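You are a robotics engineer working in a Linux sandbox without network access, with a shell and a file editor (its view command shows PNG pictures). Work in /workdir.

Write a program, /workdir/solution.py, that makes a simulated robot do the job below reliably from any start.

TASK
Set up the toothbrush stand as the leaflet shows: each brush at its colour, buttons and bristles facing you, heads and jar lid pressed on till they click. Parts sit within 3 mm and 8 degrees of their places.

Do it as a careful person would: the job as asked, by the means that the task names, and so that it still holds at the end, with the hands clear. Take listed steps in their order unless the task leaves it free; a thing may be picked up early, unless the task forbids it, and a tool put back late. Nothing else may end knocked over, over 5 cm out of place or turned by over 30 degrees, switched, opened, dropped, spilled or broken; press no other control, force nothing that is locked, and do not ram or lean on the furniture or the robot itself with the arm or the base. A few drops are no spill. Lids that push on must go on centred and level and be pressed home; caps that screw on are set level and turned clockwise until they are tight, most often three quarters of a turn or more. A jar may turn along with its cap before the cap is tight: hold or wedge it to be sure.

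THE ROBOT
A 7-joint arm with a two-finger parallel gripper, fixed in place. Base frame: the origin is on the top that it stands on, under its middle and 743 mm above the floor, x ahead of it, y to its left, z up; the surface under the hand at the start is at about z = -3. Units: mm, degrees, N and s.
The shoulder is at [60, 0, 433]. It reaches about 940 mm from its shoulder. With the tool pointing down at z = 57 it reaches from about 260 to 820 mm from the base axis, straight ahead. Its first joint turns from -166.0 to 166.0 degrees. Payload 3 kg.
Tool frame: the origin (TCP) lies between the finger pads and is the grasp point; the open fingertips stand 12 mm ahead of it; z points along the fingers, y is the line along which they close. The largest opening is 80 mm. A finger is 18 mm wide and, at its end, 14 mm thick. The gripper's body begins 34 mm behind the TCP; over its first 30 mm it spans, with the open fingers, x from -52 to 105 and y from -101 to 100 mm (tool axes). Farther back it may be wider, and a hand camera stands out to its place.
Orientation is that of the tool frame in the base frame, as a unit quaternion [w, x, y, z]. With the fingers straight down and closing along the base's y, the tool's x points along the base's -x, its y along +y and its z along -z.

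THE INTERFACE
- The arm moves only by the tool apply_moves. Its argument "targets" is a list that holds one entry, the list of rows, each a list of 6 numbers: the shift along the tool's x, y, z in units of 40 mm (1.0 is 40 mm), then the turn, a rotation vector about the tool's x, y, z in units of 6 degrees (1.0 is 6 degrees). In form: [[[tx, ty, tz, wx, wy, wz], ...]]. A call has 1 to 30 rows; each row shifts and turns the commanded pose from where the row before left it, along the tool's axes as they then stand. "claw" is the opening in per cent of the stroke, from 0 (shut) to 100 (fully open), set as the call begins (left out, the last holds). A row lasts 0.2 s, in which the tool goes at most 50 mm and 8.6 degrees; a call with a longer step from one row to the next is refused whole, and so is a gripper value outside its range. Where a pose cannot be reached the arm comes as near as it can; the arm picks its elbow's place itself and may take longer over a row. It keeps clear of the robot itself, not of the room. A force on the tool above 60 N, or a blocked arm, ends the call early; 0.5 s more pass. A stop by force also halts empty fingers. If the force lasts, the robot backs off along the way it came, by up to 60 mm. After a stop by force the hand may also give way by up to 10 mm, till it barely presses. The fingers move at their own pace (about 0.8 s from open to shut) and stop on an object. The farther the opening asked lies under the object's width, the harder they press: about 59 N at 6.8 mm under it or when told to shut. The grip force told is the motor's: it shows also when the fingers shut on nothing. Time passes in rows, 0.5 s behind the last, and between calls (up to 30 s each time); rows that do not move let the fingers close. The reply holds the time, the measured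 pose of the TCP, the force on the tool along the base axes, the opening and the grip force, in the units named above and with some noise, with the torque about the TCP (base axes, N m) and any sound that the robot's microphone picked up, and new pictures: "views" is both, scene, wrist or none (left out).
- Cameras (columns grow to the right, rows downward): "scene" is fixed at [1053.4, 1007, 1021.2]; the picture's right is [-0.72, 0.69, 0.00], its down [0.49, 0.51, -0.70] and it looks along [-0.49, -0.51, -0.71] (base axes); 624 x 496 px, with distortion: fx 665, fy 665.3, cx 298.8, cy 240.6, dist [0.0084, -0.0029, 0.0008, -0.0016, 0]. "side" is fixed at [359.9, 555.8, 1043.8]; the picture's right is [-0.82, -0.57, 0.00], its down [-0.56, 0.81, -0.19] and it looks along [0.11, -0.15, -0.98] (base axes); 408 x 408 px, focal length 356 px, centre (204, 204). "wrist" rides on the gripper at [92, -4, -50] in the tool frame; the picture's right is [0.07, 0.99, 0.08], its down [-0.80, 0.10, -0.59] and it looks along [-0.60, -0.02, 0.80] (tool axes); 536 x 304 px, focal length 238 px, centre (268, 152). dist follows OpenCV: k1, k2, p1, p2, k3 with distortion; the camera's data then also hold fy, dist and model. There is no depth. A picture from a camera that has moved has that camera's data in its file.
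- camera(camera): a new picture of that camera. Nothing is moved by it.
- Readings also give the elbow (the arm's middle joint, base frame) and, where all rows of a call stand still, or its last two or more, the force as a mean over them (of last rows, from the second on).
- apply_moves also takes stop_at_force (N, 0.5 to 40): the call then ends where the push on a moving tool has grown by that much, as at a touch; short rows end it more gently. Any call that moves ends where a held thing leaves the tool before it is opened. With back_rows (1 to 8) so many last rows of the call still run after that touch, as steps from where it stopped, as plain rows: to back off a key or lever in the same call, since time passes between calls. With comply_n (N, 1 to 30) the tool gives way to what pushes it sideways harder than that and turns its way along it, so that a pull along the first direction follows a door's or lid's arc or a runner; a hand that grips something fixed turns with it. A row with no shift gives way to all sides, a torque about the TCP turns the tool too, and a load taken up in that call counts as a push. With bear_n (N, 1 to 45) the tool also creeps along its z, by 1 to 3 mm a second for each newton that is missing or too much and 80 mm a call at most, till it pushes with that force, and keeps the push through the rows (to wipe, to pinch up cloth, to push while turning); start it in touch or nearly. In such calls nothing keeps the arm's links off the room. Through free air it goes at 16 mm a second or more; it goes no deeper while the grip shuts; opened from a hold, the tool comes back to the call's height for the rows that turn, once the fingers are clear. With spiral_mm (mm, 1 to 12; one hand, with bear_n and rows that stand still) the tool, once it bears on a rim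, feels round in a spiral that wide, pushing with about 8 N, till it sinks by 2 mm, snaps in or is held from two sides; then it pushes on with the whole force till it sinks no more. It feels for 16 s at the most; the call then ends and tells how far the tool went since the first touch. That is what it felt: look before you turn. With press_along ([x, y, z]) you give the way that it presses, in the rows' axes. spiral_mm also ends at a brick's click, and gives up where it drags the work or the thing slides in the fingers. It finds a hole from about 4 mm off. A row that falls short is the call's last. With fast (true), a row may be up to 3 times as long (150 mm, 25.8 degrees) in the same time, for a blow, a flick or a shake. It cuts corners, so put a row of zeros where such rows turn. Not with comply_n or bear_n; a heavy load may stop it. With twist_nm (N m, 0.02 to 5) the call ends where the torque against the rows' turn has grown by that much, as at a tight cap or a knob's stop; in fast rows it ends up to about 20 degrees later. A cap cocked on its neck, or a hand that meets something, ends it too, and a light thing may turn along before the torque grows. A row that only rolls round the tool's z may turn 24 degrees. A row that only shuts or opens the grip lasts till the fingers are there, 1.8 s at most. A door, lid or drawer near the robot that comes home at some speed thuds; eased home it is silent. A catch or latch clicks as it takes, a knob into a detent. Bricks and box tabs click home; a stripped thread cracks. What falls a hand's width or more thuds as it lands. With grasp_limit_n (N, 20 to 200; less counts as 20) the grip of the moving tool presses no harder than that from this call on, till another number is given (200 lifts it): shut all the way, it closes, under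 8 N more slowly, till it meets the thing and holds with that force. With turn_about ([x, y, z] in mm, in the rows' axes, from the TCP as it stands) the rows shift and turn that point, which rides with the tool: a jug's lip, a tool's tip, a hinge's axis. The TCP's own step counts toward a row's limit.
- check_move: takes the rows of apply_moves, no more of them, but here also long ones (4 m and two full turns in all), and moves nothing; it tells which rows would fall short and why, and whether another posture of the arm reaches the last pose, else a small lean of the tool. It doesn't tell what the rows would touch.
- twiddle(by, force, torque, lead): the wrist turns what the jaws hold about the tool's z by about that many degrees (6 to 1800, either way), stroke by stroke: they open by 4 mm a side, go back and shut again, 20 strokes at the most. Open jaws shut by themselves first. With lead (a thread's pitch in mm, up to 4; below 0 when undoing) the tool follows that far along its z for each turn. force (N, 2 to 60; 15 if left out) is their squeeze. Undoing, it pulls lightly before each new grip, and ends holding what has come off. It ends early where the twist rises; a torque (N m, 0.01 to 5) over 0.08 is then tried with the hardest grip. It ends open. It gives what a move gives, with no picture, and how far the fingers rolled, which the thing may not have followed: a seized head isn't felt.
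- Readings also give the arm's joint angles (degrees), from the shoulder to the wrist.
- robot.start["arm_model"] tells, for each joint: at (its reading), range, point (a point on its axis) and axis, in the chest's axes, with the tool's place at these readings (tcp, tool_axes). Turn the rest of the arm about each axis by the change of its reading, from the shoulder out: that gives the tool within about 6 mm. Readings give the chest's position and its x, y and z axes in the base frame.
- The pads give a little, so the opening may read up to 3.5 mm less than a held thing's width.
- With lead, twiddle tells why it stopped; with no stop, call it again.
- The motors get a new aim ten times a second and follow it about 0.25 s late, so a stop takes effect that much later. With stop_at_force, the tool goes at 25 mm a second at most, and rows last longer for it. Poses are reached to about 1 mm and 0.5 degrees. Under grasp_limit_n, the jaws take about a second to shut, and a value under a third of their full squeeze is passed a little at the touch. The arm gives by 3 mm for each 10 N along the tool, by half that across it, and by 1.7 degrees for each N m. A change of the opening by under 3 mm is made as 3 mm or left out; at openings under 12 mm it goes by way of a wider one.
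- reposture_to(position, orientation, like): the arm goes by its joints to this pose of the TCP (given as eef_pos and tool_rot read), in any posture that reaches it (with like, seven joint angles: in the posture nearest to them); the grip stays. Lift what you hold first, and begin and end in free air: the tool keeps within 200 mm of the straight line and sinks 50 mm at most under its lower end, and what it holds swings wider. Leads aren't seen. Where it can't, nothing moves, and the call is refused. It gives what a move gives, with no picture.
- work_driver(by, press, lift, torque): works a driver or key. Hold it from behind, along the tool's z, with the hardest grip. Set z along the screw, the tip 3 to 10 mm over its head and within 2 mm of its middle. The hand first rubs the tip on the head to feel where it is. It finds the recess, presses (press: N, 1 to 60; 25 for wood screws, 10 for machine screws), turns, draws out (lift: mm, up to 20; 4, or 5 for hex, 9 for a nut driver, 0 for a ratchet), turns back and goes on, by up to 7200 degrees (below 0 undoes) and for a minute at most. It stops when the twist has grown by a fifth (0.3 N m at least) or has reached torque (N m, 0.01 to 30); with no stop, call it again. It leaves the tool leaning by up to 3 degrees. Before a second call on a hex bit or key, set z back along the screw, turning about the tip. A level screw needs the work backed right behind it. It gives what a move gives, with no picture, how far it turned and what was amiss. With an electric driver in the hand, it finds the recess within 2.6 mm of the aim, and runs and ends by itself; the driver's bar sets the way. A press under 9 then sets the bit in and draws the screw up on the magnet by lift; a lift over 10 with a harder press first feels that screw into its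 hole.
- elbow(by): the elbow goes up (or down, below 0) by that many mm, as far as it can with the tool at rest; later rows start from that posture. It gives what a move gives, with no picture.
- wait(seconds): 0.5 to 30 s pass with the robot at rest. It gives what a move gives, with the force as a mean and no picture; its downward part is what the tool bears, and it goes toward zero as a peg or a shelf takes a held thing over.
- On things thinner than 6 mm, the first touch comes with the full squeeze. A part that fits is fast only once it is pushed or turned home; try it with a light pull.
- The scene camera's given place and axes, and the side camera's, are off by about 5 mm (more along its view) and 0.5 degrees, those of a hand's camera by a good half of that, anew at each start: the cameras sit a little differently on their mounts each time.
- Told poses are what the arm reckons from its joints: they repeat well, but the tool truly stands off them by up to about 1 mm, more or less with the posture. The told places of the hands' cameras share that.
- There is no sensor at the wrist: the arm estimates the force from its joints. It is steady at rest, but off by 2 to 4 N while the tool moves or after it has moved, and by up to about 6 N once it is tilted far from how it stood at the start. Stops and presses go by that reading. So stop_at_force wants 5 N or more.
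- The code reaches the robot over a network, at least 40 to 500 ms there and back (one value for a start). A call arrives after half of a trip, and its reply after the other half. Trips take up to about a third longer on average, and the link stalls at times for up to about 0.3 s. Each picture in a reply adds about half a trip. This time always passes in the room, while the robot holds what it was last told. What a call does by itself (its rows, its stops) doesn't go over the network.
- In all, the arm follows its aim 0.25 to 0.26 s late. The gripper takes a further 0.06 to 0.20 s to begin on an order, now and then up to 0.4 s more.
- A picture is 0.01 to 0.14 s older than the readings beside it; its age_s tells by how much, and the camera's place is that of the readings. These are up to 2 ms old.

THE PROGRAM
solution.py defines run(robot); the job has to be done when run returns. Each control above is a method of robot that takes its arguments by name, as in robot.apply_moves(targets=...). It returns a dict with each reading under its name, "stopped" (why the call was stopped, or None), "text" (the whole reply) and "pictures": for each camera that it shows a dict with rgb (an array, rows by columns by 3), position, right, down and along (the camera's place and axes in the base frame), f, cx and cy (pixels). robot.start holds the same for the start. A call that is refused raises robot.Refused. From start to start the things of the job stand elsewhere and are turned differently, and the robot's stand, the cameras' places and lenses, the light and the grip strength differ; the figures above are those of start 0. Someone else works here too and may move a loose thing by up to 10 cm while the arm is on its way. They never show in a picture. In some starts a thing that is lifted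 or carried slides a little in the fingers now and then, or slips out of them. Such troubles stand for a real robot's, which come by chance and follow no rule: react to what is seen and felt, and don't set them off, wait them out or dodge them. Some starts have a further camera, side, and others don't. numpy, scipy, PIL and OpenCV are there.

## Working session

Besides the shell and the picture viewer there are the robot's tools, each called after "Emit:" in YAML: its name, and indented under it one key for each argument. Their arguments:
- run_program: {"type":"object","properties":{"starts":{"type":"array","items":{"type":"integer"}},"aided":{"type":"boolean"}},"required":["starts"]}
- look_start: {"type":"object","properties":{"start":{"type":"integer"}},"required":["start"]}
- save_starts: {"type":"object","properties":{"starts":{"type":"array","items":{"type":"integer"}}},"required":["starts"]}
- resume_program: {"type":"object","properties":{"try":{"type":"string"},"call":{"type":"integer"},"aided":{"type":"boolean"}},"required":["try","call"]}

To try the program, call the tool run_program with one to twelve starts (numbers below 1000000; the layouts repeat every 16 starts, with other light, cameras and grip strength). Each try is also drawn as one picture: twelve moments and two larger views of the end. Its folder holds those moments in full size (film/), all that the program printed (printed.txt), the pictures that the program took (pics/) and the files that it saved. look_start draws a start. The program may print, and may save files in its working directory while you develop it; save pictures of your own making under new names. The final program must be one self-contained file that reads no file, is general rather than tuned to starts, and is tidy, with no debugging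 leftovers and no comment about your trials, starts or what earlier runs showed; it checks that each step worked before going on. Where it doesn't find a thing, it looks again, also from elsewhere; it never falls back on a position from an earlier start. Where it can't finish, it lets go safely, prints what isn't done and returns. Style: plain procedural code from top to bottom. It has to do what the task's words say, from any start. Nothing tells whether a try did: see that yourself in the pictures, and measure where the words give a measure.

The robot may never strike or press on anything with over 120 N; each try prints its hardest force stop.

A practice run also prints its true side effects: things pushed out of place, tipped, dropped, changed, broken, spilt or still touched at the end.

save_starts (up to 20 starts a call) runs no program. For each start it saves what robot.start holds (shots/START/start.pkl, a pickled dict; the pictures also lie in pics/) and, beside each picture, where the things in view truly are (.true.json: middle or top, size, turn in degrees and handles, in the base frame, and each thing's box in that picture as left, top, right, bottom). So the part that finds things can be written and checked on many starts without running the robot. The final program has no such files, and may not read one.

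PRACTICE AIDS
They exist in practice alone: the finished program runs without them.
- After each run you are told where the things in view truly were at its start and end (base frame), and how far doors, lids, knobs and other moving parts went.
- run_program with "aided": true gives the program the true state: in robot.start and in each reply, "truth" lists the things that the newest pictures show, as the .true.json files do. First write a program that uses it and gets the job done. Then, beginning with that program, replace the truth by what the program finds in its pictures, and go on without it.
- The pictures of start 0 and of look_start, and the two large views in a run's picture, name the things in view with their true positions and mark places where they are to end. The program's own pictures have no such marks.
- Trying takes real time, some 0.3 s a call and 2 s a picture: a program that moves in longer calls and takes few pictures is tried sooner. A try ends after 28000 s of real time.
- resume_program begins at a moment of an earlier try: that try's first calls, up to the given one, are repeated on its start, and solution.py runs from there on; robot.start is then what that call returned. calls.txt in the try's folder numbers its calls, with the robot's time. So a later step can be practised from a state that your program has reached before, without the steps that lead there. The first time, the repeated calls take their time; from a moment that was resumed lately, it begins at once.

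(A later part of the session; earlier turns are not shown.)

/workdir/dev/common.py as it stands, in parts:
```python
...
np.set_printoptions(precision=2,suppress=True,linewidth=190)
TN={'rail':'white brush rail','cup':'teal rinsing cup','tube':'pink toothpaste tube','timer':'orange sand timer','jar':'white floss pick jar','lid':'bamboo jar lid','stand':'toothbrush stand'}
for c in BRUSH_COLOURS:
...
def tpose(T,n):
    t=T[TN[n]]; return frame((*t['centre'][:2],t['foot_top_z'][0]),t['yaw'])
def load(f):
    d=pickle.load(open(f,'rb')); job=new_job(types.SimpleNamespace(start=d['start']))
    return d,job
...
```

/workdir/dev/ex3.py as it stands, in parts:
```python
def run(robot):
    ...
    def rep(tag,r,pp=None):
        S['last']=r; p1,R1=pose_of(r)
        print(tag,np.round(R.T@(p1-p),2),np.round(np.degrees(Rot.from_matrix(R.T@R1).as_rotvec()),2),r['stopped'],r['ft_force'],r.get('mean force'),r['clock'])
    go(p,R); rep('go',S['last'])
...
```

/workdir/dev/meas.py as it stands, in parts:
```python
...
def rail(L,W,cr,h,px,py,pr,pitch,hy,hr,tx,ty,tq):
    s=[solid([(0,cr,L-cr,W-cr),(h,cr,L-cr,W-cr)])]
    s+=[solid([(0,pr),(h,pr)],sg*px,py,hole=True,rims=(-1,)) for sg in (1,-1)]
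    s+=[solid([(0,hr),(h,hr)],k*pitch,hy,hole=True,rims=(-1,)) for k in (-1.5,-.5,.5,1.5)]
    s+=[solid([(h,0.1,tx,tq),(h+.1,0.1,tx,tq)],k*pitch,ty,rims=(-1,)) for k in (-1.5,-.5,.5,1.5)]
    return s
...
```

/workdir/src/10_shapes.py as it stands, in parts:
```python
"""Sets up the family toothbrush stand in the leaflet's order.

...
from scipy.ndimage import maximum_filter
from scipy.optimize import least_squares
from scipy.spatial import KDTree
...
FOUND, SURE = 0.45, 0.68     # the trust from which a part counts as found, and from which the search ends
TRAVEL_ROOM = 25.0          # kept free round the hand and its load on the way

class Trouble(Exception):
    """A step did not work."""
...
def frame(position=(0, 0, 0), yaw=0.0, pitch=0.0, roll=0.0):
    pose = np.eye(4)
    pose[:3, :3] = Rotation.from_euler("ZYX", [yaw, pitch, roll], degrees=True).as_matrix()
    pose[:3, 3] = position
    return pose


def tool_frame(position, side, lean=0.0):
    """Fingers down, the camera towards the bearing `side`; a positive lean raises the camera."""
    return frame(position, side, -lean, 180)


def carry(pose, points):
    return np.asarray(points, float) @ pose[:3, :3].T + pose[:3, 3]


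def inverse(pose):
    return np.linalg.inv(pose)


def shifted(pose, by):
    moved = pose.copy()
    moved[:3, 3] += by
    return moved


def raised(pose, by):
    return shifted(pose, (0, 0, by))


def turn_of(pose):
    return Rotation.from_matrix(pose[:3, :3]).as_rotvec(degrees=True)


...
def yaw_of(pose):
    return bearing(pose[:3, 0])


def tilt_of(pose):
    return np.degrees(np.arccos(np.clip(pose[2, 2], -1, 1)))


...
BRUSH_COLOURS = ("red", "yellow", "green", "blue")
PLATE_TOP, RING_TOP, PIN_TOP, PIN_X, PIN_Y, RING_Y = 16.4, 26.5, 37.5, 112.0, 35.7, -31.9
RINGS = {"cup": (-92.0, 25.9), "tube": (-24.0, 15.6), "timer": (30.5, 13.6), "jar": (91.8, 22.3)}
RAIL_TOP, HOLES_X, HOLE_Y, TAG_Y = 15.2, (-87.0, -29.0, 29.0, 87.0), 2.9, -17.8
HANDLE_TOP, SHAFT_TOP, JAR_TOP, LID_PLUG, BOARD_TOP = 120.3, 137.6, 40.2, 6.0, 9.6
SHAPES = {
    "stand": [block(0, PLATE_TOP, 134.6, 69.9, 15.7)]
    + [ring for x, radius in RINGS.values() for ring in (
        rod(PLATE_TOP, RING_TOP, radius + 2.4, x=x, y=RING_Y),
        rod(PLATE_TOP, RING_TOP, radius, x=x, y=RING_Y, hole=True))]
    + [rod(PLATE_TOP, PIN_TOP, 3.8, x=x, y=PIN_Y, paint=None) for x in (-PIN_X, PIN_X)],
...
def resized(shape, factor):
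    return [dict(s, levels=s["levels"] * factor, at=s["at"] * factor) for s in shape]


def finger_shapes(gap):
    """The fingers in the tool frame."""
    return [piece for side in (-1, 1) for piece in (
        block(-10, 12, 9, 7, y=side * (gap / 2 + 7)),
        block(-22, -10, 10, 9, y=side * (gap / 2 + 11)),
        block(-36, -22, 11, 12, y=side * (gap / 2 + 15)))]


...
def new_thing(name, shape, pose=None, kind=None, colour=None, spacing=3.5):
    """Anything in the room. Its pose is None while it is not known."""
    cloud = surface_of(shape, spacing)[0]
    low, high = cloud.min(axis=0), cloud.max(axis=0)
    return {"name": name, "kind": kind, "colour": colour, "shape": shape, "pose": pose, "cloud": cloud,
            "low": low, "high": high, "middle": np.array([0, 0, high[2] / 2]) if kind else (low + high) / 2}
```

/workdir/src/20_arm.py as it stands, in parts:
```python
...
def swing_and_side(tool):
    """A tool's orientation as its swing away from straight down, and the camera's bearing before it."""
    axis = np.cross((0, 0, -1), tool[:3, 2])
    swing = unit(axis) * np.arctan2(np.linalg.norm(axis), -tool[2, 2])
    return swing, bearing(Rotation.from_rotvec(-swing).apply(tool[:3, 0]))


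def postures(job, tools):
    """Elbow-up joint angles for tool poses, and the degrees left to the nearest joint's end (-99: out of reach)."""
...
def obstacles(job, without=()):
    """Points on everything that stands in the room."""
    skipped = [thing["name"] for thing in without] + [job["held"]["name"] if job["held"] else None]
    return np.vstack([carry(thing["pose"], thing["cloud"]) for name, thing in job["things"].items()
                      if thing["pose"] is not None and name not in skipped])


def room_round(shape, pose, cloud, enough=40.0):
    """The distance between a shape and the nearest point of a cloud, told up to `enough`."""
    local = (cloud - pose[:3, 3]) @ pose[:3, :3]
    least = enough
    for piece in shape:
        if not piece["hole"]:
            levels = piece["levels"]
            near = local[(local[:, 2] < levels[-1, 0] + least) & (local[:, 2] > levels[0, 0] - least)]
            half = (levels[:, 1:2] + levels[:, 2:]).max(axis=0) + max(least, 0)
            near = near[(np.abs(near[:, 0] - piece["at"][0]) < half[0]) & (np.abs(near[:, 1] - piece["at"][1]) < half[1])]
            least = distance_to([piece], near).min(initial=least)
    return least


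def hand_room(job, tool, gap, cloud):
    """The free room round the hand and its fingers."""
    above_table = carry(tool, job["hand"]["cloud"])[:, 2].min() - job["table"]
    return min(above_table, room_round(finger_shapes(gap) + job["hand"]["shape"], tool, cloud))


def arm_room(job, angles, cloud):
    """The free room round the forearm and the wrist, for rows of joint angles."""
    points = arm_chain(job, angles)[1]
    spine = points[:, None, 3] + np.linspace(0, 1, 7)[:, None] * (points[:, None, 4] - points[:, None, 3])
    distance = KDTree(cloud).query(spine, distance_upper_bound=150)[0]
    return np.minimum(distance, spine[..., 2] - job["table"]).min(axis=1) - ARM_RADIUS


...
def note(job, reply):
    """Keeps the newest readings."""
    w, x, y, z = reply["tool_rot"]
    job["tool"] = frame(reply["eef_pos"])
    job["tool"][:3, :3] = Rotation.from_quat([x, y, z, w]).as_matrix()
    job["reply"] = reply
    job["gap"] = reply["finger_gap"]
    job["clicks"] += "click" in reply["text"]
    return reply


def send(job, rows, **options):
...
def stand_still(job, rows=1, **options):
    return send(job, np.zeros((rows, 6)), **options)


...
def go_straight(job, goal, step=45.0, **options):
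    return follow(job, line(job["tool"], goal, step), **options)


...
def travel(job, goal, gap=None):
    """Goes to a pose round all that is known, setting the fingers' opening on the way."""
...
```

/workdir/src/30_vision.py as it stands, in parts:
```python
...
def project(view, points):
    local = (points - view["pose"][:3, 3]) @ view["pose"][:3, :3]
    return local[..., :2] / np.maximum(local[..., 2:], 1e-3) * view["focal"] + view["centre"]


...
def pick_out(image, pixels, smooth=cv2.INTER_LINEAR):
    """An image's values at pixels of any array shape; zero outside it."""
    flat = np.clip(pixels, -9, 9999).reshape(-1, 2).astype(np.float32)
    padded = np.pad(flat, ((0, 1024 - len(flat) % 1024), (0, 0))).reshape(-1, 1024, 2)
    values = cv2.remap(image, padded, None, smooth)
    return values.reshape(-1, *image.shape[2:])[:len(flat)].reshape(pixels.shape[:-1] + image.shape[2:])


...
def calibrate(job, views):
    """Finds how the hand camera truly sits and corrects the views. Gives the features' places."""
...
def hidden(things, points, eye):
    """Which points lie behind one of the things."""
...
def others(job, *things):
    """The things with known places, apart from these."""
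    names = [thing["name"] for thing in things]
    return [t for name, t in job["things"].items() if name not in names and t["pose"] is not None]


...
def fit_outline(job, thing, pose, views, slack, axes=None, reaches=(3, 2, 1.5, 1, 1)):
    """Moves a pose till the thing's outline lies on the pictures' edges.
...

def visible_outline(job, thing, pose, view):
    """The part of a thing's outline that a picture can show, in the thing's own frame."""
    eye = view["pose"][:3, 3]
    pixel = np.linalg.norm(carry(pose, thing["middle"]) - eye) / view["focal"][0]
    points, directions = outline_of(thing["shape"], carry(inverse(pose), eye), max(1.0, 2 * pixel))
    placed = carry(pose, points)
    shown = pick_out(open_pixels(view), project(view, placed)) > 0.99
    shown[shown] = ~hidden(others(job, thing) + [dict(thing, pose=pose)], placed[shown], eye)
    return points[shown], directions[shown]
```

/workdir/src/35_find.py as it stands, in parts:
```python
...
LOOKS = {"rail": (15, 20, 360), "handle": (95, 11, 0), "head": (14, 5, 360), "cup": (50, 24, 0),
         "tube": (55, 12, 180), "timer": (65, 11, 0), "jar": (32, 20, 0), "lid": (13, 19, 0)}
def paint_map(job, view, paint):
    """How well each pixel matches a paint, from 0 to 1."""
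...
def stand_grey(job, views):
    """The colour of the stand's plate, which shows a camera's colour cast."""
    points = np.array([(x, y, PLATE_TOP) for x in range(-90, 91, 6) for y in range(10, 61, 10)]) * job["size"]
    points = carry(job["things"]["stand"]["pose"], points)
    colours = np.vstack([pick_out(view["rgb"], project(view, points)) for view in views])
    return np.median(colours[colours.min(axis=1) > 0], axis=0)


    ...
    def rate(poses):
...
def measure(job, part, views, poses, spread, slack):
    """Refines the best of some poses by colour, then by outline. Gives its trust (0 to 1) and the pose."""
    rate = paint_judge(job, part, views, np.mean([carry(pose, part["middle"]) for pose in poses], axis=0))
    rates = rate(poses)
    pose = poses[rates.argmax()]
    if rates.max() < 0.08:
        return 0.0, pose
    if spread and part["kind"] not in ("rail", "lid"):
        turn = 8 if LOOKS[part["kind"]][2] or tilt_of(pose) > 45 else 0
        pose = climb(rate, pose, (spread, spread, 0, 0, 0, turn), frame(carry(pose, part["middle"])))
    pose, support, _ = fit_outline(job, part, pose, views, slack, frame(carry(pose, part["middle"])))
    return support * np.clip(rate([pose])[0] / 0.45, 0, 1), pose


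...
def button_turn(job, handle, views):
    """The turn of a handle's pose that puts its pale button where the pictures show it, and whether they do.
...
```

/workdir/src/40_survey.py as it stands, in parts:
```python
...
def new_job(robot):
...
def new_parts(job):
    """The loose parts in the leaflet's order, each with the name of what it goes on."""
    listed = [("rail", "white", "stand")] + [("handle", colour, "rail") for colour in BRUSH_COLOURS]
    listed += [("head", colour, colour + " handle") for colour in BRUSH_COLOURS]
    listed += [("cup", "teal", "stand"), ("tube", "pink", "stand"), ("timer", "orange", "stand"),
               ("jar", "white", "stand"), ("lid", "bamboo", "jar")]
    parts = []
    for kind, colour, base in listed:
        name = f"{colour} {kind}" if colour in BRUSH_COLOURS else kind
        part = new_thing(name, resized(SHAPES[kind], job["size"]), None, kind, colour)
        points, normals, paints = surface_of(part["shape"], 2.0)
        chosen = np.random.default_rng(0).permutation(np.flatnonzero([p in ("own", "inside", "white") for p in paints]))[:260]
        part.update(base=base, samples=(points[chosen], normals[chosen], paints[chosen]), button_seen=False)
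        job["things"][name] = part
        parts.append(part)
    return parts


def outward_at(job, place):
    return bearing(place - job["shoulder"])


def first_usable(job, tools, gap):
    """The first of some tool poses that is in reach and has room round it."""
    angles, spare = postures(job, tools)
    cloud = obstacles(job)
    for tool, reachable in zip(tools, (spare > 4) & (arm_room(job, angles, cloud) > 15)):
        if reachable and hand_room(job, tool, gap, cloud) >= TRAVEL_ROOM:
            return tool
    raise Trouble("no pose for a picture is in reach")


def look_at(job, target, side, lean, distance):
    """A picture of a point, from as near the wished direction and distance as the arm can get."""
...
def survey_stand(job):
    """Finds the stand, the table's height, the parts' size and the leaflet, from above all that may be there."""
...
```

View /workdir/v/a.png

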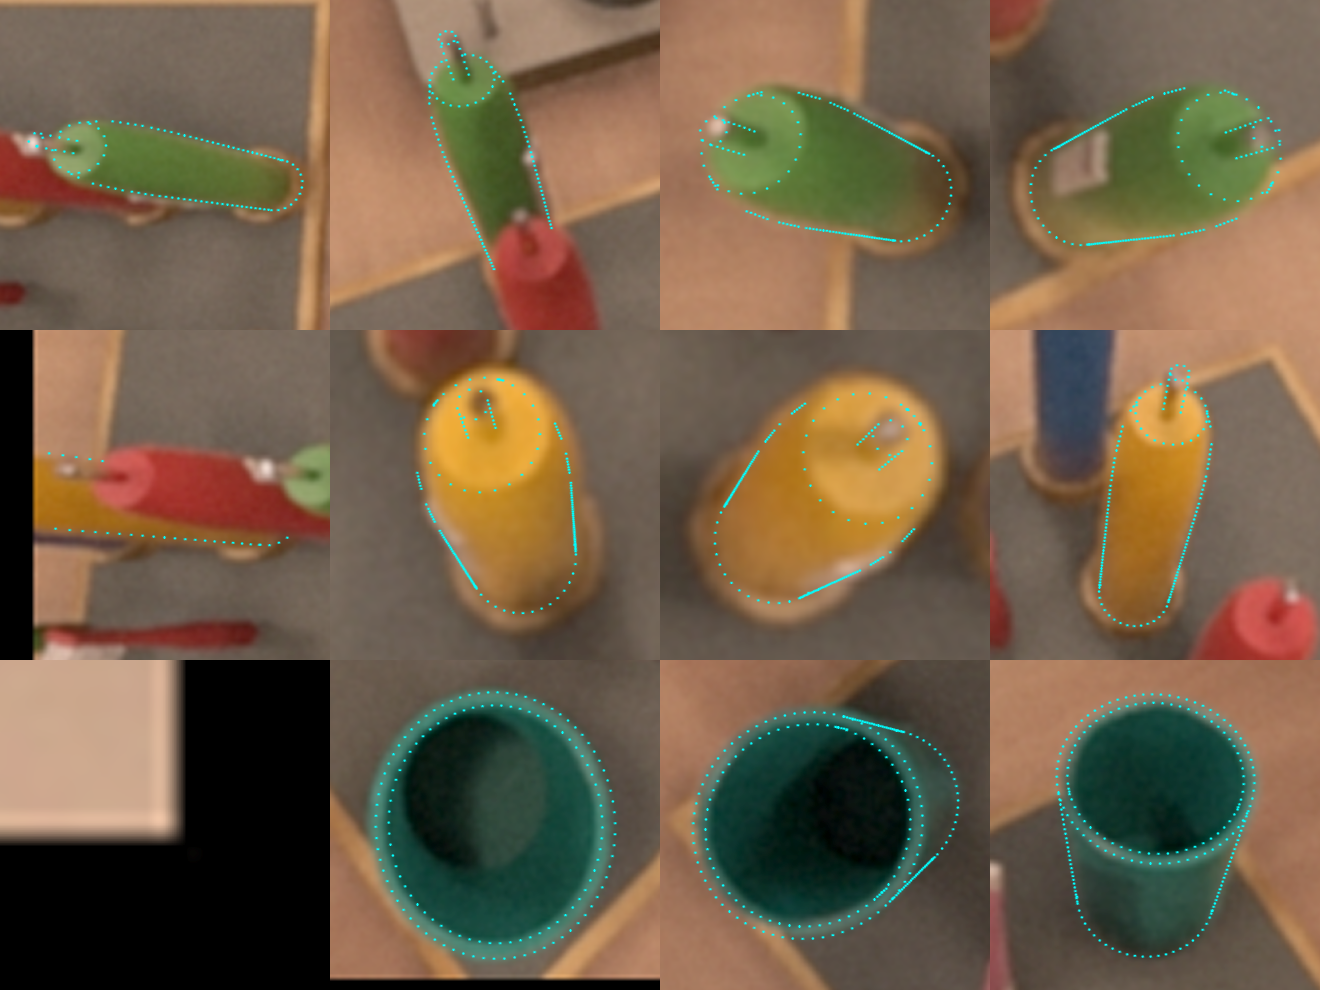

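```bash
cd /workdir && python - <<'E'
s=open('src/35_find.py').read()
s=s.replace('''    pose, support, _ = fit_outline(job, part, pose, views, slack, frame(carry(pose, part["middle"])))
    return support * np.clip(rate([pose])[0] / 0.45, 0, 1), pose
''','''    pose, support = best_fit(job, part, pose, views, slack, frame(carry(pose, part["middle"])))
    return support * np.clip(rate([pose])[0] / 0.45, 0, 1), pose
''')
open('src/35_find.py','w').write(s)
s=open('src/30_vision.py').read()
s=s.replace('''def visible_outline(''','''def best_fit(job, thing, pose, views, slack, axes=None):
    """Fits an outline to near edges and, if that is poor, to farther ones. Gives the pose and its support."""
    fits = []
    for first in ((), (6, 4), (12, 9, 6, 4)):
        fits.append(fit_outline(job, thing, pose, views, slack, axes, first + (3, 2, 1.5, 1, 1))[:2])
        if fits[-1][1] > SURE:
            break
    return max(fits, key=lambda fit: fit[1] + 0.04 * (fit is fits[0]))


def visible_outline(''')
open('src/30_vision.py','w').write(s)

s=open('src/20_arm.py').read()
s=s.replace('''    job["clicks"] += "click" in reply["text"]
''','''    job["clicks"] += "click" in reply["text"]
    if job["held"]:
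        job["held"]["pose"] = job["tool"] @ job["grip"]
''')
open('src/20_arm.py','w').write(s)

s=open('src/40_survey.py').read()
s=s.replace('''        part.update(base=base, samples=(points[chosen], normals[chosen], paints[chosen]), button_seen=False)
''','''        part.update(base=base, samples=(points[chosen], normals[chosen], paints[chosen]), placed=False)
''')
s=s.replace('''    cloud = obstacles(job)
    for tool, reachable in zip(tools, (spare > 4) & (arm_room(job, angles, cloud) > 15)):
        if reachable and hand_room(job, tool, gap, cloud) >= TRAVEL_ROOM:
            return tool
''','''    cloud = obstacles(job)
    for tool, reachable in zip(tools, (spare > 4) & (arm_room(job, angles, cloud) > 15)):
        high = tool[2, 3] > job["table"] + SHAFT_TOP + 45
        if reachable and high and hand_room(job, tool, gap, cloud) >= TRAVEL_ROOM:
            return tool
''')
s+='''

def search_all(job, parts, views, middle, reach):
    """Looks for standing parts, the large ones first. Gives those that were not found."""
    parts = sorted(parts, key=lambda part: -np.prod(part["high"] - part["low"]))
    trusts = {}
    for part in parts:
        part["pose"] = None
    for part in parts + parts:
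        if trusts.get(part["name"], 0) < SURE:
            trusts[part["name"]], part["pose"] = search(job, part, views, middle, reach)
    return [part for part in parts if trusts[part["name"]] < FOUND]


def survey(job):
    """Finds the stand and all the parts, and calibrates the hand camera on the way."""
    views = survey_stand(job)
    stand, scene = job["things"]["stand"], snap(job, "scene")
    middle = stand["pose"][:3, 3]
    job["grey"] = {"wrist": stand_grey(job, views), "scene": stand_grey(job, [scene])}
    parts = new_parts(job)
    search_all(job, parts, views + [scene], middle, TABLE_REACH)
    for brushes in (True, False):
        places = [carry(part["pose"], part["middle"]) for part in parts
                  if part["pose"] is not None and (part["colour"] in BRUSH_COLOURS) == brushes]
        for side, lean in ((295, 10), (210, 15), (110, 10)) if places else ():
            target = np.median(places, axis=0)
            views.append(look_at(job, target, outward_at(job, target) + side, lean, 300))
        for side, lean in ((130, 25), (230, 5)) if brushes else ():
            views.append(look_at(job, middle, outward_at(job, middle) + side, lean, 270))
    calibrate(job, views)
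    pose, _, factor = fit_outline(job, stand, stand["pose"], views, (2, 2, 3, 0, 0, 1, 2))
    job["size"], job["table"] = job["size"] * factor, pose[2, 3]
    job["things"]["stand"] = new_thing("stand", resized(SHAPES["stand"], job["size"]), pose, "stand")
    parts = new_parts(job)
    for part in search_all(job, parts, views, middle, TABLE_REACH):
        part["pose"] = None
    for part in parts:
        if part["pose"] is None:
            find_again(job, part, middle)
        elif part["kind"] == "handle":
            part["pose"] = part["pose"] @ frame(yaw=button_turn(job, part, views)[0])
    return parts


def find_again(job, part, near):
    """Looks for a part that is not where it was: first round a place, then wherever its colour shows."""
    part["pose"] = None
    views = []
    for side in (290, 200, 110):
        views.append(look_at(job, near, outward_at(job, near) + side, 15, 330))
    trust, pose = max((search(job, part, views, near, 250, lying) for lying in (False, True)), key=lambda f: f[0])
    if trust < FOUND:
        raise Trouble(f"the {part['name']} was not found")
    part["pose"] = pose
'''
open('src/40_survey.py','w').write(s)
s=open('src/10_shapes.py').read()
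s=s.replace('''TRAVEL_ROOM = 25.0 ''','''TABLE_REACH = 560.0         # parts are looked for this far round the stand
TRAVEL_ROOM = 25.0 ''')
open('src/10_shapes.py','w').write(s)
E
cat > src/50_handling.py <<'E'


# ---------------------------------------------------------------- choosing a grip

# For each kind: the heights to grip it at, the camera's sides, the hardest squeeze, and how deep it goes in.
ANY_SIDE = tuple(range(0, 360, 10))
GRIPS = {
    "rail": ((14.5,), (0, 180), 200, PIN_TOP - PLATE_TOP),
    "handle": ((107, 112), ANY_SIDE, 200, RAIL_TOP),
    "head": ((60,), (90, 270), 200, SHAFT_TOP - HANDLE_TOP),
    "cup": ((62,), ANY_SIDE, 20, RING_TOP - PLATE_TOP),
    "tube": ((98,), (90, 270), 20, RING_TOP - PLATE_TOP),
    "timer": ((63, 69), ANY_SIDE, 25, RING_TOP - PLATE_TOP),
    "jar": ((32, 40), ANY_SIDE, 30, RING_TOP - PLATE_TOP),
    "lid": ((19.5,), ANY_SIDE, 200, LID_PLUG),
}


def seat_of(job, part):
    """The pose in which a part belongs."""
    if part["kind"] == "handle":
        at = job["holes"][part["colour"]], HOLE_Y, 0
    elif part["kind"] in RINGS:
        at = RINGS[part["kind"]][0], RING_Y, PLATE_TOP
    else:
        at = {"rail": (0, PIN_Y, PLATE_TOP), "head": (0, 0, HANDLE_TOP), "lid": (0, 0, JAR_TOP - LID_PLUG)}[part["kind"]]
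    place = carry(job["things"][part["base"]]["pose"], np.multiply(at, job["size"]))
    return frame(place, yaw_of(job["things"]["stand"]["pose"]))


def free_turns(part):
    """The turns about its own axis after which a part sits just as well."""
    return {"rail": (0,), "handle": (0,), "head": (0,), "tube": (0, 180)}.get(part["kind"], ANY_SIDE)


def width_in(part, hold):
    """A part's width between the pads; `hold` is the tool's pose in the part's frame."""
    x, y, z = carry(inverse(hold), part["cloud"]).T
    return np.ptp(y[(np.abs(x) < 9) & (z > -10) & (z < 12)])


def opening_for(part, hold):
    return min(80.0, width_in(part, hold) + 16)


def ease_of(job, part, pose, holds):
    """How comfortably the arm holds a part that has this pose, for each hold; under 0 it cannot."""
    tools = [pose @ hold for hold in holds]
    angles, spare = postures(job, tools)
    spare = np.minimum(spare, postures(job, [raised(tool, 45) for tool in tools])[1])
    cloud = obstacles(job, [part])
    ease = np.minimum((spare - 2) / 10, arm_room(job, angles, cloud) / 10 + 1)
    cloud = cloud[np.linalg.norm(cloud - tools[0][:3, 3], axis=1) < 300]
    for n in np.flatnonzero(ease > 0):
        ease[n] = min(ease[n], (hand_room(job, tools[n], opening_for(part, holds[n]), cloud, 12) - 1.5) / 10, 1)
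    foot = carry(pose, (0, 0, GRIPS[part["kind"]][3] + 8))
    blind = hidden(others(job, part), np.array([(tool @ job["mount"])[:3, 3] + (0, 0, 25) for tool in tools]), foot)
    return np.where(ease > 0, ease * (1 - 0.6 * blind), ease)


def choose_hold(job, part, seat):
    """The hold that suits both the part's present place and its seat, and the seat turned to suit."""
    heights, sides = GRIPS[part["kind"]][:2]
    best = (0.0, None, None)
    for lean, height in product((0, 10, -10, 20, -20, 30, 40), heights):
        holds = [tool_frame((0, 0, height * job["size"]), side, lean) for side in sides]
        worth = 1 - abs(lean) / 80 - (height - heights[0]) / 40
        if worth <= best[0] or room_round(job["hand"]["shape"], holds[0], part["cloud"]) < 1.5:
            continue
        at_start, at_seat = (ease_of(job, part, pose, holds) for pose in (part["pose"], seat))
        for (n, side), turn in product(enumerate(sides), free_turns(part)):
            pair = at_start[n], at_seat[sides.index((side + turn) % 360)]
            score = worth * min(pair) * (0.9 + 0.1 * max(pair)) if min(pair) > 0 else 0
            if score > best[0]:
                best = score, holds[n], turn
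    if best[1] is None:
        raise Trouble(f"there is no room to grip the {part['name']}")
    return best[1:]


# ---------------------------------------------------------------- picking up

def read_tags(job, rail, view):
    """Which hole of the rail has which colour's tag."""
    patch = np.array(list(product(range(-9, 10, 3), (TAG_Y - 1.5, TAG_Y + 1.5), [RAIL_TOP])))
    pixels = [project(view, carry(rail["pose"], (patch + (x, 0, 0)) * job["size"])) for x in HOLES_X]
    match = np.array([pick_out(paint_map(job, view, colour), np.array(pixels)).mean(axis=1) for colour in BRUSH_COLOURS])
    colours, holes = linear_sum_assignment(match, maximize=True)
    if np.sort(match[colours, holes])[1] > 0.4:
        job["holes"] = {colour: HOLES_X[hole] for colour, hole in zip(BRUSH_COLOURS, holes)}
    return "holes" in job


def still_there(job, part, views):
    """Measures a loose part again near its known pose. Tells whether it was there."""
    turns = LOOKS[part["kind"]][2] > 0
    trust, pose = measure(job, part, views, [part["pose"]], 0, (2, 2, 0.2, 0, 0, 4 * turns))
    if trust > FOUND:
        part["pose"] = pose
    return trust > FOUND


def size_up(job, part):
    """Looks at a part from above till its place and its way round are known. Gives the picture."""
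    for turn in (0, 0, 60, -60, 120, -120, 180):
        middle = carry(part["pose"], part["middle"])
        handle = part["kind"] == "handle"
        side = yaw_of(part["pose"]) - 90 if part["kind"] in ("handle", "rail") else swing_and_side(job["tool"])[1]
        view = look_at(job, middle, side + turn, 0 if handle else 15, 220)
        if not still_there(job, part, [view]):
            find_again(job, part, middle)
        elif handle:
            angle, seen = button_turn(job, part, [view])
            part["pose"] = part["pose"] @ frame(yaw=angle)
            if seen:
                return view
        elif part["kind"] != "rail" or read_tags(job, part, view):
            return view
    raise Trouble(f"the {part['name']} could not be made out")


def settle(job, goal):
    """Goes to a pose and corrects what the joints' friction leaves of the way."""
    for _ in range(5):
        go_straight(job, goal, 15)
        miss = inverse(job["tool"]) @ goal
        if np.linalg.norm((goal - job["tool"])[:2, 3]) < 0.3 and np.linalg.norm(turn_of(miss)) < 0.25:
            break


def pick_up(job, part):
    """Grips a part and lifts it clear. Gives the turn of its seat that the hold was chosen for."""
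    views = [size_up(job, part)]
    hold, turn = choose_hold(job, part, seat_of(job, part))
    top = carry(part["pose"], part["cloud"])[:, 2].max()
    goal = part["pose"] @ hold
    travel(job, raised(goal, top + 25 - goal[2, 3]), opening_for(part, hold))
    views.append(snap(job))
    if not still_there(job, part, views[1:]):
        raise Trouble(f"the {part['name']} has moved")
    still_there(job, part, views)
    goal = part["pose"] @ hold
    go_straight(job, raised(goal, top + 16 - goal[2, 3]))
    if not go_straight(job, goal, 5, stop_at_force=8):
        raise Trouble(f"the fingers met something at the {part['name']}")
    stand_still(job, 2, claw=0, grasp_limit_n=GRIPS[part["kind"]][2])
    if abs(job["gap"] + 1.5 - width_in(part, hold)) > 5:
        raise Trouble(f"the fingers missed the {part['name']}")
    job["held"], job["grip"] = part, inverse(job["tool"]) @ part["pose"]
    job["grip"][1, 3] -= carry(job["grip"], hold[:3, 3])[1]
    go_straight(job, raised(job["tool"], 35), 10)
    return turn


# ---------------------------------------------------------------- putting in place

def measure_grip(job, view):
    """Measures how the part sits in the fingers."""
    part = job["held"]
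    axes = tool_frame(job["tool"][:3, 3], swing_and_side(job["tool"])[1])
    pose, support = best_fit(job, part, part["pose"], [view], (1, 0.5, 0.15, 0.5, 0.5, 2 * (LOOKS[part["kind"]][2] > 0)), axes)
    part["pose"], job["grip"] = pose, inverse(job["tool"]) @ pose
    return support


def measure_base(job, part, view):
    """Measures the thing that a part goes on."""
    base = job["things"][part["base"]]
    base["pose"], support = best_fit(job, base, base["pose"], [view], (2, 2, 0.15, 0, 0, 0.5 * (base["kind"] in ("stand", "rail"))))
    return support


def put_in(job, part, turn):
    """Carries the held part to its seat and lowers it in by feel."""
    depth = GRIPS[part["kind"]][3] * job["size"]

    def tool_at(height, aside=(0, 0)):
        return shifted(seat_of(job, part) @ frame(yaw=turn), (*aside, height)) @ inverse(job["grip"])

    def height():
        return part["pose"][2, 3] - seat_of(job, part)[2, 3]

    travel(job, tool_at(depth + 14))
    view = snap(job)
    measure_grip(job, view)
    measure_base(job, part, view)
    for aside in [(0, 0)] + [r * np.array([np.cos(a), np.sin(a)]) for r in (1.2, 2.4) for a in np.arange(0, 6.2, 1.26 / r)]:
        settle(job, tool_at(depth + 3, aside))
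        go_straight(job, tool_at(-3, aside), 1.5, stop_at_force=6)
        if height() < depth - 3.5:
            break
        go_straight(job, raised(job["tool"], 4))
    else:
        raise Trouble(f"the {part['name']} did not go in")
    clicks = job["clicks"]
    if part["kind"] in ("head", "lid"):
        stand_still(job, 10, bear_n=40, press_along=(-job["tool"][2, :3]).tolist())
    elif height() > 2:
        stand_still(job, 10, bear_n=12, press_along=(-job["tool"][2, :3]).tolist())
    part["clicked"] = job["clicks"] > clicks


def let_go(job):
    part, hold = job["held"], inverse(job["grip"])
    job["held"] = None
    stand_still(job, 2, claw=opening_for(part, hold) / 0.8)
    top = carry(part["pose"], part["cloud"])[:, 2].max()
    go_straight(job, raised(job["tool"], top + 30 - job["tool"][2, 3]), 15)
E
cat > src/60_main.py <<'E'


def run(robot):
    job = new_job(robot)
    for part in survey(job):
        turn = pick_up(job, part)
        put_in(job, part, turn)
        let_go(job)
        part["placed"] = True
        still_there(job, part, [snap(job)])
E
python - <<'E'
s=open('/workdir/src/10_shapes.py').read()
s=s.replace('import least_squares','import least_squares, linear_sum_assignment')
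open('/workdir/src/10_shapes.py','w').write(s)
s=open('/workdir/src/20_arm.py').read()
s=s.replace('def hand_room(job, tool, gap, cloud):','def hand_room(job, tool, gap, cloud, enough=TRAVEL_ROOM + 1):').replace('job["hand"]["shape"], tool, cloud))','job["hand"]["shape"], tool, cloud, enough))').replace('enough=40.0','enough=TRAVEL_ROOM + 1')
open('/workdir/src/20_arm.py','w').write(s)
E
cat > dev/hook.py <<'E'


# ================= dev hook
import pickle as _pk, time as _tm, traceback as _tb, copy as _cp
np.set_printoptions(precision=2,suppress=True,linewidth=220)
_L=[]; _V=[]; _T={}; _J=[None]; _N=[0]; _D=[0]; _S=[]
_TN={'rail':'white brush rail','cup':'teal rinsing cup','tube':'pink toothpaste tube','timer':'orange sand timer','jar':'white floss pick jar','lid':'bamboo jar lid','stand':'toothbrush stand'}
for _c in BRUSH_COLOURS:
    for _k in ('handle','head'): _TN[f'{_c} {_k}']=f'{_c} toothbrush {_k}'
def _f(a):
    if isinstance(a,dict): return a.get('name') or ('v%s'%a.get('n') if 'rgb' in a else 'job')
    if isinstance(a,np.ndarray) and a.shape==(4,4):
        if a[2,2]<-0.3: sw,sd=swing_and_side(a); return 'T[%.1f %.1f %.1f s%.1f l%.1f]'%(*a[:3,3],sd,np.degrees(np.linalg.norm(sw)))
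        return 'P[%.1f %.1f %.1f y%.1f t%.1f]'%(*a[:3,3],yaw_of(a),tilt_of(a))
    if isinstance(a,(list,tuple)): return '('+' '.join(_f(x) for x in a[:7])+')'
    if isinstance(a,(float,np.floating)): return '%.2f'%a
    return str(a)[:60]
def _log(s): _L.append('%4d %s%s'%(_N[0],'  '*_D[0],s))
def _tr(n):
    t=_T.get(_TN.get(n)); return '' if not t else ' TRUE[%g %g %g y%g t%g]'%(*t['centre'][:2],t['foot_top_z'][0],t['yaw'],t.get('tilt',0))
def _state(job):
    s={k:_cp.deepcopy(v) for k,v in job.items() if k not in ('robot','things','hand','held','reply','parts','views')}
    s['held']=job['held'] and job['held']['name']
    s['things']={n:{k:_cp.deepcopy(v) for k,v in t.items() if k not in (('cloud','samples','views') if n=='leaflet' else ('cloud','samples','shape','low','high','middle','views'))} for n,t in job['things'].items()}
    return s
def _wrap(name,quiet=False):
    fn=globals().get(name)
    if fn is None: return
    def w(*a,**k):
        _log(name+' '+' '.join(_f(x) for x in a[1:])+(' '+_f(a[1]['pose']) if len(a)>1 and isinstance(a[1],dict) and 'name' in a[1] else '')); at=len(_L); _D[0]+=1; t=_tm.process_time()
        if name in('pick_up','put_in','fit_part','inspect'): _S.append((name,_f(a[1]),_N[0],_state(a[0])))
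        try: r=fn(*a,**k)
        except Exception as e: _log('!! '+repr(e)); raise
        finally: _D[0]-=1
        tail=' -> '+_f(r)+(' '+_f(a[1]['pose'])+_tr(a[1]['name']) if len(a)>1 and isinstance(a[1],dict) and 'name' in a[1] and not quiet else '')+(' %.0fs'%(_tm.process_time()-t) if _tm.process_time()-t>2 else '')
        if at==len(_L): _L[-1]+=tail
        else: _log('/'+name+tail)
        return r
    globals()[name]=w
class _R:
    def __init__(s,r): s._r=r; s.start=r.start; s.Refused=r.Refused
    def __getattr__(s,n):
        def call(**k):
            r=getattr(s._r,n)(**k); _N[0]+=1
            for t in r.get('truth') or []: _T[t['name']]=t
            snd=[l for l in r['text'].split('\n') if any(x in l for x in ('sound','click','thud','heard','spiral','felt','sank'))]
            _log('. %s n%d %s p%s F%s gap%.1f g%.0f %s %s'%(n[:5],len(k.get('targets',[[]])[0]),' '.join(f'{a}={_f(b)}' for a,b in k.items() if a!='targets'),np.array(r['eef_pos']),np.array(r['ft_force']),r['finger_gap'],r['grip_force'],r['stopped'] or '',' '.join(snd)))
            return r
        return call
_snap=snap
def snap(job,*a,**k):
    v=_snap(job,*a,**k); v['n']=len(_V); _V.append((v,_state(job),dict(_T),_N[0])); _L[-1]+=' =v%d'%v['n']; return v
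for _n in 'survey_stand find_again choose_hold still_there size_up pick_up put_in let_go button_turn measure_grip measure_base fit_part inspect press_home sits_right refind_stand recover park look_round'.split(): _wrap(_n)
_best_fit=best_fit
def best_fit(job,thing,pose,views,*a,**k):
    r=_best_fit(job,thing,pose,views,*a,**k)
    if len(views)<3: _log('fit %s %s %s -> %s %.2f%s'%(thing['name'],_f(views),_f(pose),_f(r[0]),r[1],_tr(thing['name'])))
    return r
_search=search
def search(job,part,views,*a,**k):
    r=_search(job,part,views,*a,**k); _log('search %s %d views %s -> %s%s'%(part['name'],len(views),_f(a[1:]),_f(r),_tr(part['name']))); return r
_run=run
def run(robot):
    for t in robot.start.get('truth') or []: _T[t['name']]=t
    try: _run(_R(robot))
    except Exception: print(_tb.format_exc()[-500:])
    open('log.txt','w').write('\n'.join(_L)+'\n')
    _pk.dump(dict(start=robot.start,states=_S,views=[({k:v[k] for k in ('rgb','told','on_hand','pose','tool','gap','focal','centre','n')},s,t,n) for v,s,t,n in _V]),open('rec.pkl','wb'))
    print('calls',_N[0],'pics',len(_V),'cpu',round(_tm.process_time()))
E
cat > mk.sh <<'E'
#!/bin/sh
cd /workdir; cat src/[1-9]*.py $1 $2 > solution.py; python -m py_compile solution.py && wc -l solution.py
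E
chmod +x mk.sh; ./mk.sh dev/hook.py
```

```text
1350 solution.py
```

```bash
cd /workdir && cat > dev/t_plan.py <<'E'
exec(open('/workdir/dev/common.py').read())
for f in sorted(glob.glob('/workdir/shots/*/start.pkl'),key=lambda f:int(f.split('/')[-2]))[int(sys.argv[1])::2]:
    import json
    st=pickle.load(open(f,'rb')); job=new_job(types.SimpleNamespace(start=st)); T={}
    for g in glob.glob(os.path.dirname(f)+'/pics/*.true.json'):
        j=json.load(open(g))
        for t in (j if isinstance(j,list) else j['things']): T[t['name']]=t
    S=tpose(T,'stand'); job['size']=np.ptp(T[TN['red handle']]['foot_top_z'])/SHAFT_TOP; job['table']=S[2,3]
    job['things']['stand']=new_thing('stand',resized(SHAPES['stand'],job['size']),S,'stand'); job['holes']=dict(zip(BRUSH_COLOURS,HOLES_X))
    parts=new_parts(job); o=[]; t=time.time()
    for p in parts: p['pose']=tpose(T,p['name'])
    for p in parts:
        seat=seat_of(job,p)
        try:
            hold,turn=choose_hold(job,p,seat)[:2]; seat=seat@frame(yaw=turn); c=obstacles(job,[p])
            o.append('%s:%d/%d,%d'%(p['kind'][:3],np.degrees(np.arcsin(hold[2,0])).round(),*[hand_room(job,q@hold,opening_for(p,hold),c) for q in (p['pose'],seat)]))
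        except Trouble as e: o.append(p['name']+':NONE')
        p['pose']=seat
    print(f.split('/')[-2],round(time.time()-t),' '.join(o),flush=True)
E
(python dev/t_plan.py 0 > /tmp/a.txt 2>&1 & python dev/t_plan.py 1 > /tmp/b.txt 2>&1; wait; cat /tmp/a.txt /tmp/b.txt)
```

```text
0 6 rai:0/7,2 han:0/12,26 han:0/13,12 han:0/13,12 han:-20/26,12 red head:NONE yellow head:NONE hea:0/19,16 hea:0/26,16 cup:20/15,9 tub:40/26,2 tim:40/24,6 jar:-10/26,10 lid:0/26,8
2 5 rail:NONE han:0/12,26 han:0/16,12 han:0/26,12 han:0/26,12 hea:0/20,26 hea:0/20,16 hea:0/26,16 hea:0/26,16 cup:-10/13,13 tub:-10/26,12 tim:40/26,6 jar:-20/26,9 lid:-20/23,7
4 4 rai:0/4,2 han:0/12,26 han:0/13,14 han:0/26,14 han:0/26,12 hea:0/15,26 hea:20/10,15 hea:0/23,15 hea:0/26,15 cup:-10/13,12 tub:-10/26,11 tim:40/26,5 jar:-20/26,15 lid:-10/26,8
6 5 rai:0/7,2 han:0/13,26 han:0/11,12 han:0/22,12 han:0/26,15 hea:-10/2,26 yellow head:NONE hea:0/20,16 hea:0/26,16 cup:20/4,9 tube:NONE tim:40/23,6 jar:-10/23,15 lid:0/26,8
8 5 rail:NONE han:0/11,26 han:0/19,12 han:0/11,12 han:0/26,12 hea:-20/9,26 hea:0/26,15 hea:0/1,15 hea:0/26,15 cup:-10/13,18 tub:-10/26,12 tim:40/26,6 jar:-20/26,9 lid:-20/26,7
11 5 rai:0/9,2 han:0/12,26 han:0/12,12 han:0/22,12 han:0/26,13 hea:0/9,26 yellow head:NONE hea:0/26,14 hea:0/26,14 cup:-10/21,11 tub:-20/26,10 tim:40/20,5 jar:30/26,9 lid:20/26,7
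13 5 rai:0/3,2 han:-10/21,26 han:0/15,25 han:0/26,11 han:0/26,12 hea:0/18,26 hea:-20/9,15 hea:-10/22,15 blue head:NONE cup:30/11,11 tub:-10/26,12 tim:40/22,6 jar:-20/26,15 lid:-10/26,7
15 5 rail:NONE han:0/13,26 han:0/26,12 han:0/11,22 han:10/26,14 hea:20/4,26 hea:-10/19,16 green head:NONE hea:0/26,16 cup:20/11,10 tub:40/26,4 tim:40/22,6 jar:-10/13,10 lid:0/26,8
1 6 rai:0/2,2 han:-20/9,8 han:0/17,12 han:0/11,11 han:0/26,12 hea:0/10,26 yellow head:NONE hea:0/26,15 hea:30/26,15 cup:-10/11,12 tub:40/26,6 tim:40/11,6 jar:-10/23,14 lid:0/26,7
3 6 rai:0/4,2 han:0/11,26 han:0/26,12 han:0/17,12 han:10/26,25 hea:0/6,26 hea:0/23,15 green head:NONE blue head:NONE cup:-20/16,22 tub:-20/26,11 tim:40/26,6 jar:30/26,10 lid:20/26,7
5 4 rail:NONE han:0/15,26 han:0/11,12 han:0/11,12 han:0/26,12 hea:0/12,26 hea:0/19,15 hea:0/17,15 hea:0/19,15 cup:-10/15,12 tub:-10/26,12 tim:40/26,6 jar:-20/26,9 lid:-20/26,7
7 4 rail:NONE han:0/19,26 han:0/17,17 han:0/13,12 han:0/26,12 hea:0/19,26 hea:0/21,14 hea:0/26,14 hea:0/26,14 cup:-10/15,11 tub:-10/26,11 tim:40/17,5 jar:-20/26,14 lid:-10/26,7
9 5 rail:NONE han:0/13,25 han:0/23,12 han:0/26,12 han:0/26,12 hea:0/13,26 hea:0/10,16 hea:-20/22,16 hea:0/26,16 cup:-10/11,13 tub:-20/26,12 tim:40/22,6 jar:30/26,11 lid:20/26,7
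12 4 rai:0/4,2 han:0/12,26 han:0/26,12 han:0/17,20 han:0/26,12 hea:0/9,26 hea:0/11,14 hea:0/22,14 hea:0/26,14 cup:-10/26,12 tub:-10/26,11 tim:40/14,5 jar:-20/22,8 lid:-10/26,7
14 6 rail:NONE han:0/12,26 han:-20/11,24 han:0/26,12 han:0/26,12 red head:NONE hea:0/5,14 hea:0/21,14 blue head:NONE cup:-10/20,12 tube:NONE tim:40/20,5 jar:-10/15,11 lid:-10/26,7
```

```bash
cd /workdir && python - <<'E'
s=open('src/50_handling.py').read()
a=s.index('# For each kind: the heights'); b=s.index('def seat_of')
s=s[:a]+'''# For each kind: the points (x, z) to grip it at, best first, the camera's sides, the hardest squeeze,
# and how deep it goes into its seat.
ANY_SIDE, FOUR_SIDES = tuple(range(0, 360, 10)), (0, 90, 180, 270)
GRIPS = {
    "rail": ([(x, 16.5) for x in (0, 20, -20, 40, -40, 58, -58)], (0, 180), 200, PIN_TOP - PLATE_TOP),
    "handle": ([(0, 107), (0, 112)], ANY_SIDE, 200, RAIL_TOP),
    "head": ([(0, 60), (0, 70)], FOUR_SIDES, 200, SHAFT_TOP - HANDLE_TOP),
    "cup": ([(0, 62), (0, 70)], ANY_SIDE, 20, RING_TOP - PLATE_TOP),
    "tube": ([(0, 94)], FOUR_SIDES, 20, RING_TOP - PLATE_TOP),
    "timer": ([(0, 63), (0, 69)], ANY_SIDE, 25, RING_TOP - PLATE_TOP),
    "jar": ([(0, 32), (0, 40)], ANY_SIDE, 30, RING_TOP - PLATE_TOP),
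    "lid": ([(0, 19.5)], ANY_SIDE, 200, LID_PLUG),
}


'''+s[b:]
a=s.index('def opening_for'); b=s.index('# ---------------------------------------------------------------- picking up')
s=s[:a]+'''def opening_for(job, part, hold):
    """An opening that shares the free room evenly between the fingers' inner and outer sides."""
    least = width_in(part, hold) + LEAST_PLAY
    room = room_round(finger_shapes(least), part["pose"] @ hold, obstacles(job, [part]))
    return min(80.0, least + np.clip(room - LEAST_PLAY / 2, 0, 12))


def centred(part, hold):
    """A hold shifted along the closing line till the part is midway between the pads."""
    x, y, z = carry(inverse(hold), part["cloud"]).T
    y = y[(np.abs(x) < 9) & (z > -10) & (z < 12)]
    return hold @ frame((0, (y.min() + y.max()) / 2, 0))


def ease_of(job, part, pose, holds):
    """How comfortably the arm holds a part that has this pose, for each hold: from 0 (not at all) to 1."""
    tools = [pose @ hold for hold in holds]
    angles, spare = postures(job, tools)
    spare = np.minimum(spare, postures(job, [raised(tool, 45) for tool in tools])[1])
    cloud = obstacles(job, [part])
    ease = np.clip((spare - 2) / 8, 0, 1) * np.clip(arm_room(job, angles, cloud) / 15 + 0.7, 0, 1)
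    cloud = cloud[np.linalg.norm(cloud - tools[0][:3, 3], axis=1) < 300]
    for n in np.flatnonzero(ease):
        fingers = room_round(finger_shapes(width_in(part, holds[n]) + LEAST_PLAY), tools[n], cloud, 6)
        body = room_round(job["hand"]["shape"], tools[n], cloud, 12)
        ease[n] *= np.clip((fingers - 0.5) / 5.5, 0, 1) * np.clip((body - 2) / 10, 0, 1)
    eyes = np.array([(raised(tool, 25) @ job["mount"])[:3, 3] for tool in tools])
    blind = hidden(others(job, part), eyes, carry(pose, (0, 0, GRIPS[part["kind"]][3] + 8)))
    return ease * (1 - 0.6 * blind)


def choose_hold(job, part, seat):
    """The hold that suits both the part's present place and its seat, and the seat's turn for it."""
    points, sides = GRIPS[part["kind"]][:2]
    best = (0.0, None, None)
    for lean, (rank, (x, z)) in product((0, 10, -10, 20, -20, 30, 40), enumerate(points)):
        holds = [centred(part, tool_frame((x, 0, z * job["size"]), side, lean)) for side in sides]
        worth = (1 - abs(lean) / 80) * 0.92 ** rank
        if worth <= best[0] or room_round(job["hand"]["shape"], holds[0], part["cloud"]) < 1.5:
            continue
        at_start, at_seat = (ease_of(job, part, pose, holds) for pose in (part["pose"], seat))
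        for (n, side), turn in product(enumerate(sides), free_turns(part)):
            score = worth * at_start[n] * at_seat[sides.index((side + turn) % 360)]
            if score > best[0]:
                best = score, holds[n], turn
    if best[1] is None:
        raise Trouble(f"there is no room to grip the {part['name']}")
    return best[1:]


'''+s[b:]
s=s.replace('opening_for(part, hold)','opening_for(job, part, hold)')
s=s.replace('''    job["grip"][1, 3] -= carry(job["grip"], hold[:3, 3])[1]
''','''    job["grip"] = inverse(centred(part, inverse(job["grip"])))
''')
open('src/50_handling.py','w').write(s)
s=open('src/10_shapes.py').read()
s=s.replace('''TRAVEL_ROOM = 25.0 ''','''LEAST_PLAY = 8.0            # the fingers open at least this much wider than a part
TRAVEL_ROOM = 25.0 ''')
open('src/10_shapes.py','w').write(s)
s=open('dev/t_plan.py').read()
s=s.replace("hand_room(job,q@hold,opening_for(p,hold),c)","hand_room(job,q@hold,width_in(p,hold)+8,c)").replace("p['kind'][:3],np","p['kind'][:3]+('%d'%round(yaw_of(hold)) if p['kind'] in('head','tube') else '%d'%hold[0,3] if p['kind']=='rail' else ''),np")
open('dev/t_plan.py','w').write(s)
E
(python dev/t_plan.py 0 > /tmp/a.txt 2>&1 & python dev/t_plan.py 1 > /tmp/b.txt 2>&1; wait; cat /tmp/a.txt /tmp/b.txt); ./mk.sh dev/hook.py
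```

```text
0 7 rai0:0/9,4 han:0/12,26 han:0/13,12 han:0/13,12 han:-20/26,12 hea180:20/4,26 hea0:0/14,26 hea0:0/26,26 hea-90:0/26,26 cup:-20/9,18 tub-90:0/26,9 tim:40/26,7 jar:-10/26,9 lid:-10/26,4
2 6 rai-20:10/6,3 han:0/12,26 han:0/16,12 han:0/26,12 han:0/26,12 hea0:0/21,26 hea0:0/21,26 hea0:0/26,26 hea0:0/26,26 cup:-10/15,13 tub90:-10/26,8 tim:40/26,7 jar:30/26,12 lid:-20/23,3
4 6 rai20:0/3,4 han:0/12,26 han:0/13,14 han:0/26,14 han:0/26,12 hea0:0/20,26 hea0:0/21,26 hea0:0/21,26 hea90:0/26,18 cup:-10/13,12 tub90:-10/26,8 tim:40/26,6 jar:-20/26,10 lid:-20/23,3
6 6 rai0:0/9,4 han:0/13,26 han:0/16,17 han:0/22,12 han:0/26,15 hea90:-10/6,26 hea0:0/14,26 hea0:0/19,26 hea0:0/26,26 cup:30/12,12 tube:NONE tim:40/26,7 jar:-10/20,8 lid:-10/26,4
8 6 rai20:0/7,4 han:0/12,26 han:0/19,12 han:0/14,17 han:0/26,12 hea0:0/23,26 hea0:0/26,26 hea0:0/6,26 hea90:0/26,19 cup:-10/10,13 tub90:-10/26,8 tim:40/26,6 jar:30/26,12 lid:-20/26,3
11 6 rai0:0/11,3 han:0/12,26 han:0/12,12 han:0/22,12 han:0/26,12 hea0:0/25,26 hea180:0/14,26 hea90:0/26,17 hea0:0/26,26 cup:-10/21,16 tub-90:-20/25,6 tim:40/20,6 jar:30/26,6 lid:30/26,3
13 7 rai-40:0/10,4 han:-10/21,26 han:0/15,25 han:0/26,12 han:0/26,12 hea0:0/26,26 hea90:0/9,19 hea180:10/26,26 hea180:40/26,26 cup:-10/12,12 tub90:-10/26,8 tim:40/25,6 jar:-20/26,11 lid:-20/23,3
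15 7 rail:NONE han:0/13,26 han:0/26,12 han:0/17,20 han:10/26,14 hea-90:20/7,26 hea180:10/26,26 green head:NONE hea0:0/26,26 cup:-10/14,13 tube:NONE tim:40/22,7 jar:-10/16,9 lid:-10/26,4
1 8 rai0:0/3,4 han:-20/8,26 han:0/17,12 han:0/26,12 han:0/26,12 hea0:0/16,26 yellow head:NONE hea0:0/26,26 hea-90:30/26,19 cup:-10/13,13 tub90:40/26,3 tim:40/14,6 jar:-10/19,7 lid:-10/26,4
3 7 rai20:0/10,4 han:0/13,26 han:0/26,12 han:0/17,12 han:10/26,21 hea90:0/6,26 hea0:0/26,26 hea180:20/17,26 hea180:30/26,26 cup:-10/13,12 tub90:-20/26,7 tim:40/26,6 jar:30/26,6 lid:30/26,3
5 6 rai58:0/10,4 han:0/15,26 han:0/19,14 han:0/12,12 han:0/26,12 hea0:0/26,26 hea0:0/26,26 hea0:0/26,26 hea90:0/19,19 cup:-10/16,12 tub90:-10/26,8 tim:40/26,6 jar:30/26,12 lid:-20/26,3
7 6 rai58:0/7,3 han:0/19,26 han:0/17,17 han:0/13,12 han:0/26,12 hea90:0/22,26 hea0:0/22,26 hea0:0/26,26 hea0:0/26,26 cup:-10/15,16 tub90:-10/26,7 tim:40/20,6 jar:-20/26,10 lid:-20/23,3
9 6 rai58:0/13,4 han:0/13,25 han:0/23,12 han:0/26,12 han:0/26,12 hea0:0/26,26 hea0:0/23,26 hea0:10/13,19 hea0:0/26,26 cup:-10/11,19 tub90:-20/26,8 tim:40/22,7 jar:30/26,13 lid:30/26,3
12 6 rai0:0/6,4 han:0/12,26 han:0/26,12 han:0/17,20 han:0/26,12 hea0:0/12,26 hea0:0/26,26 hea0:0/26,26 hea0:0/26,26 cup:-10/26,17 tub90:-10/26,7 tim:40/11,6 jar:-20/26,6 lid:-20/24,3
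14 8 rai-58:-10/15,2 han:0/12,26 han:-20/11,24 han:0/26,12 han:0/26,12 hea180:10/12,26 hea0:0/14,26 hea0:0/26,26 hea180:40/26,26 cup:-10/20,12 tube:NONE tim:40/20,6 jar:30/12,6 lid:-10/26,3
1363 solution.py
```

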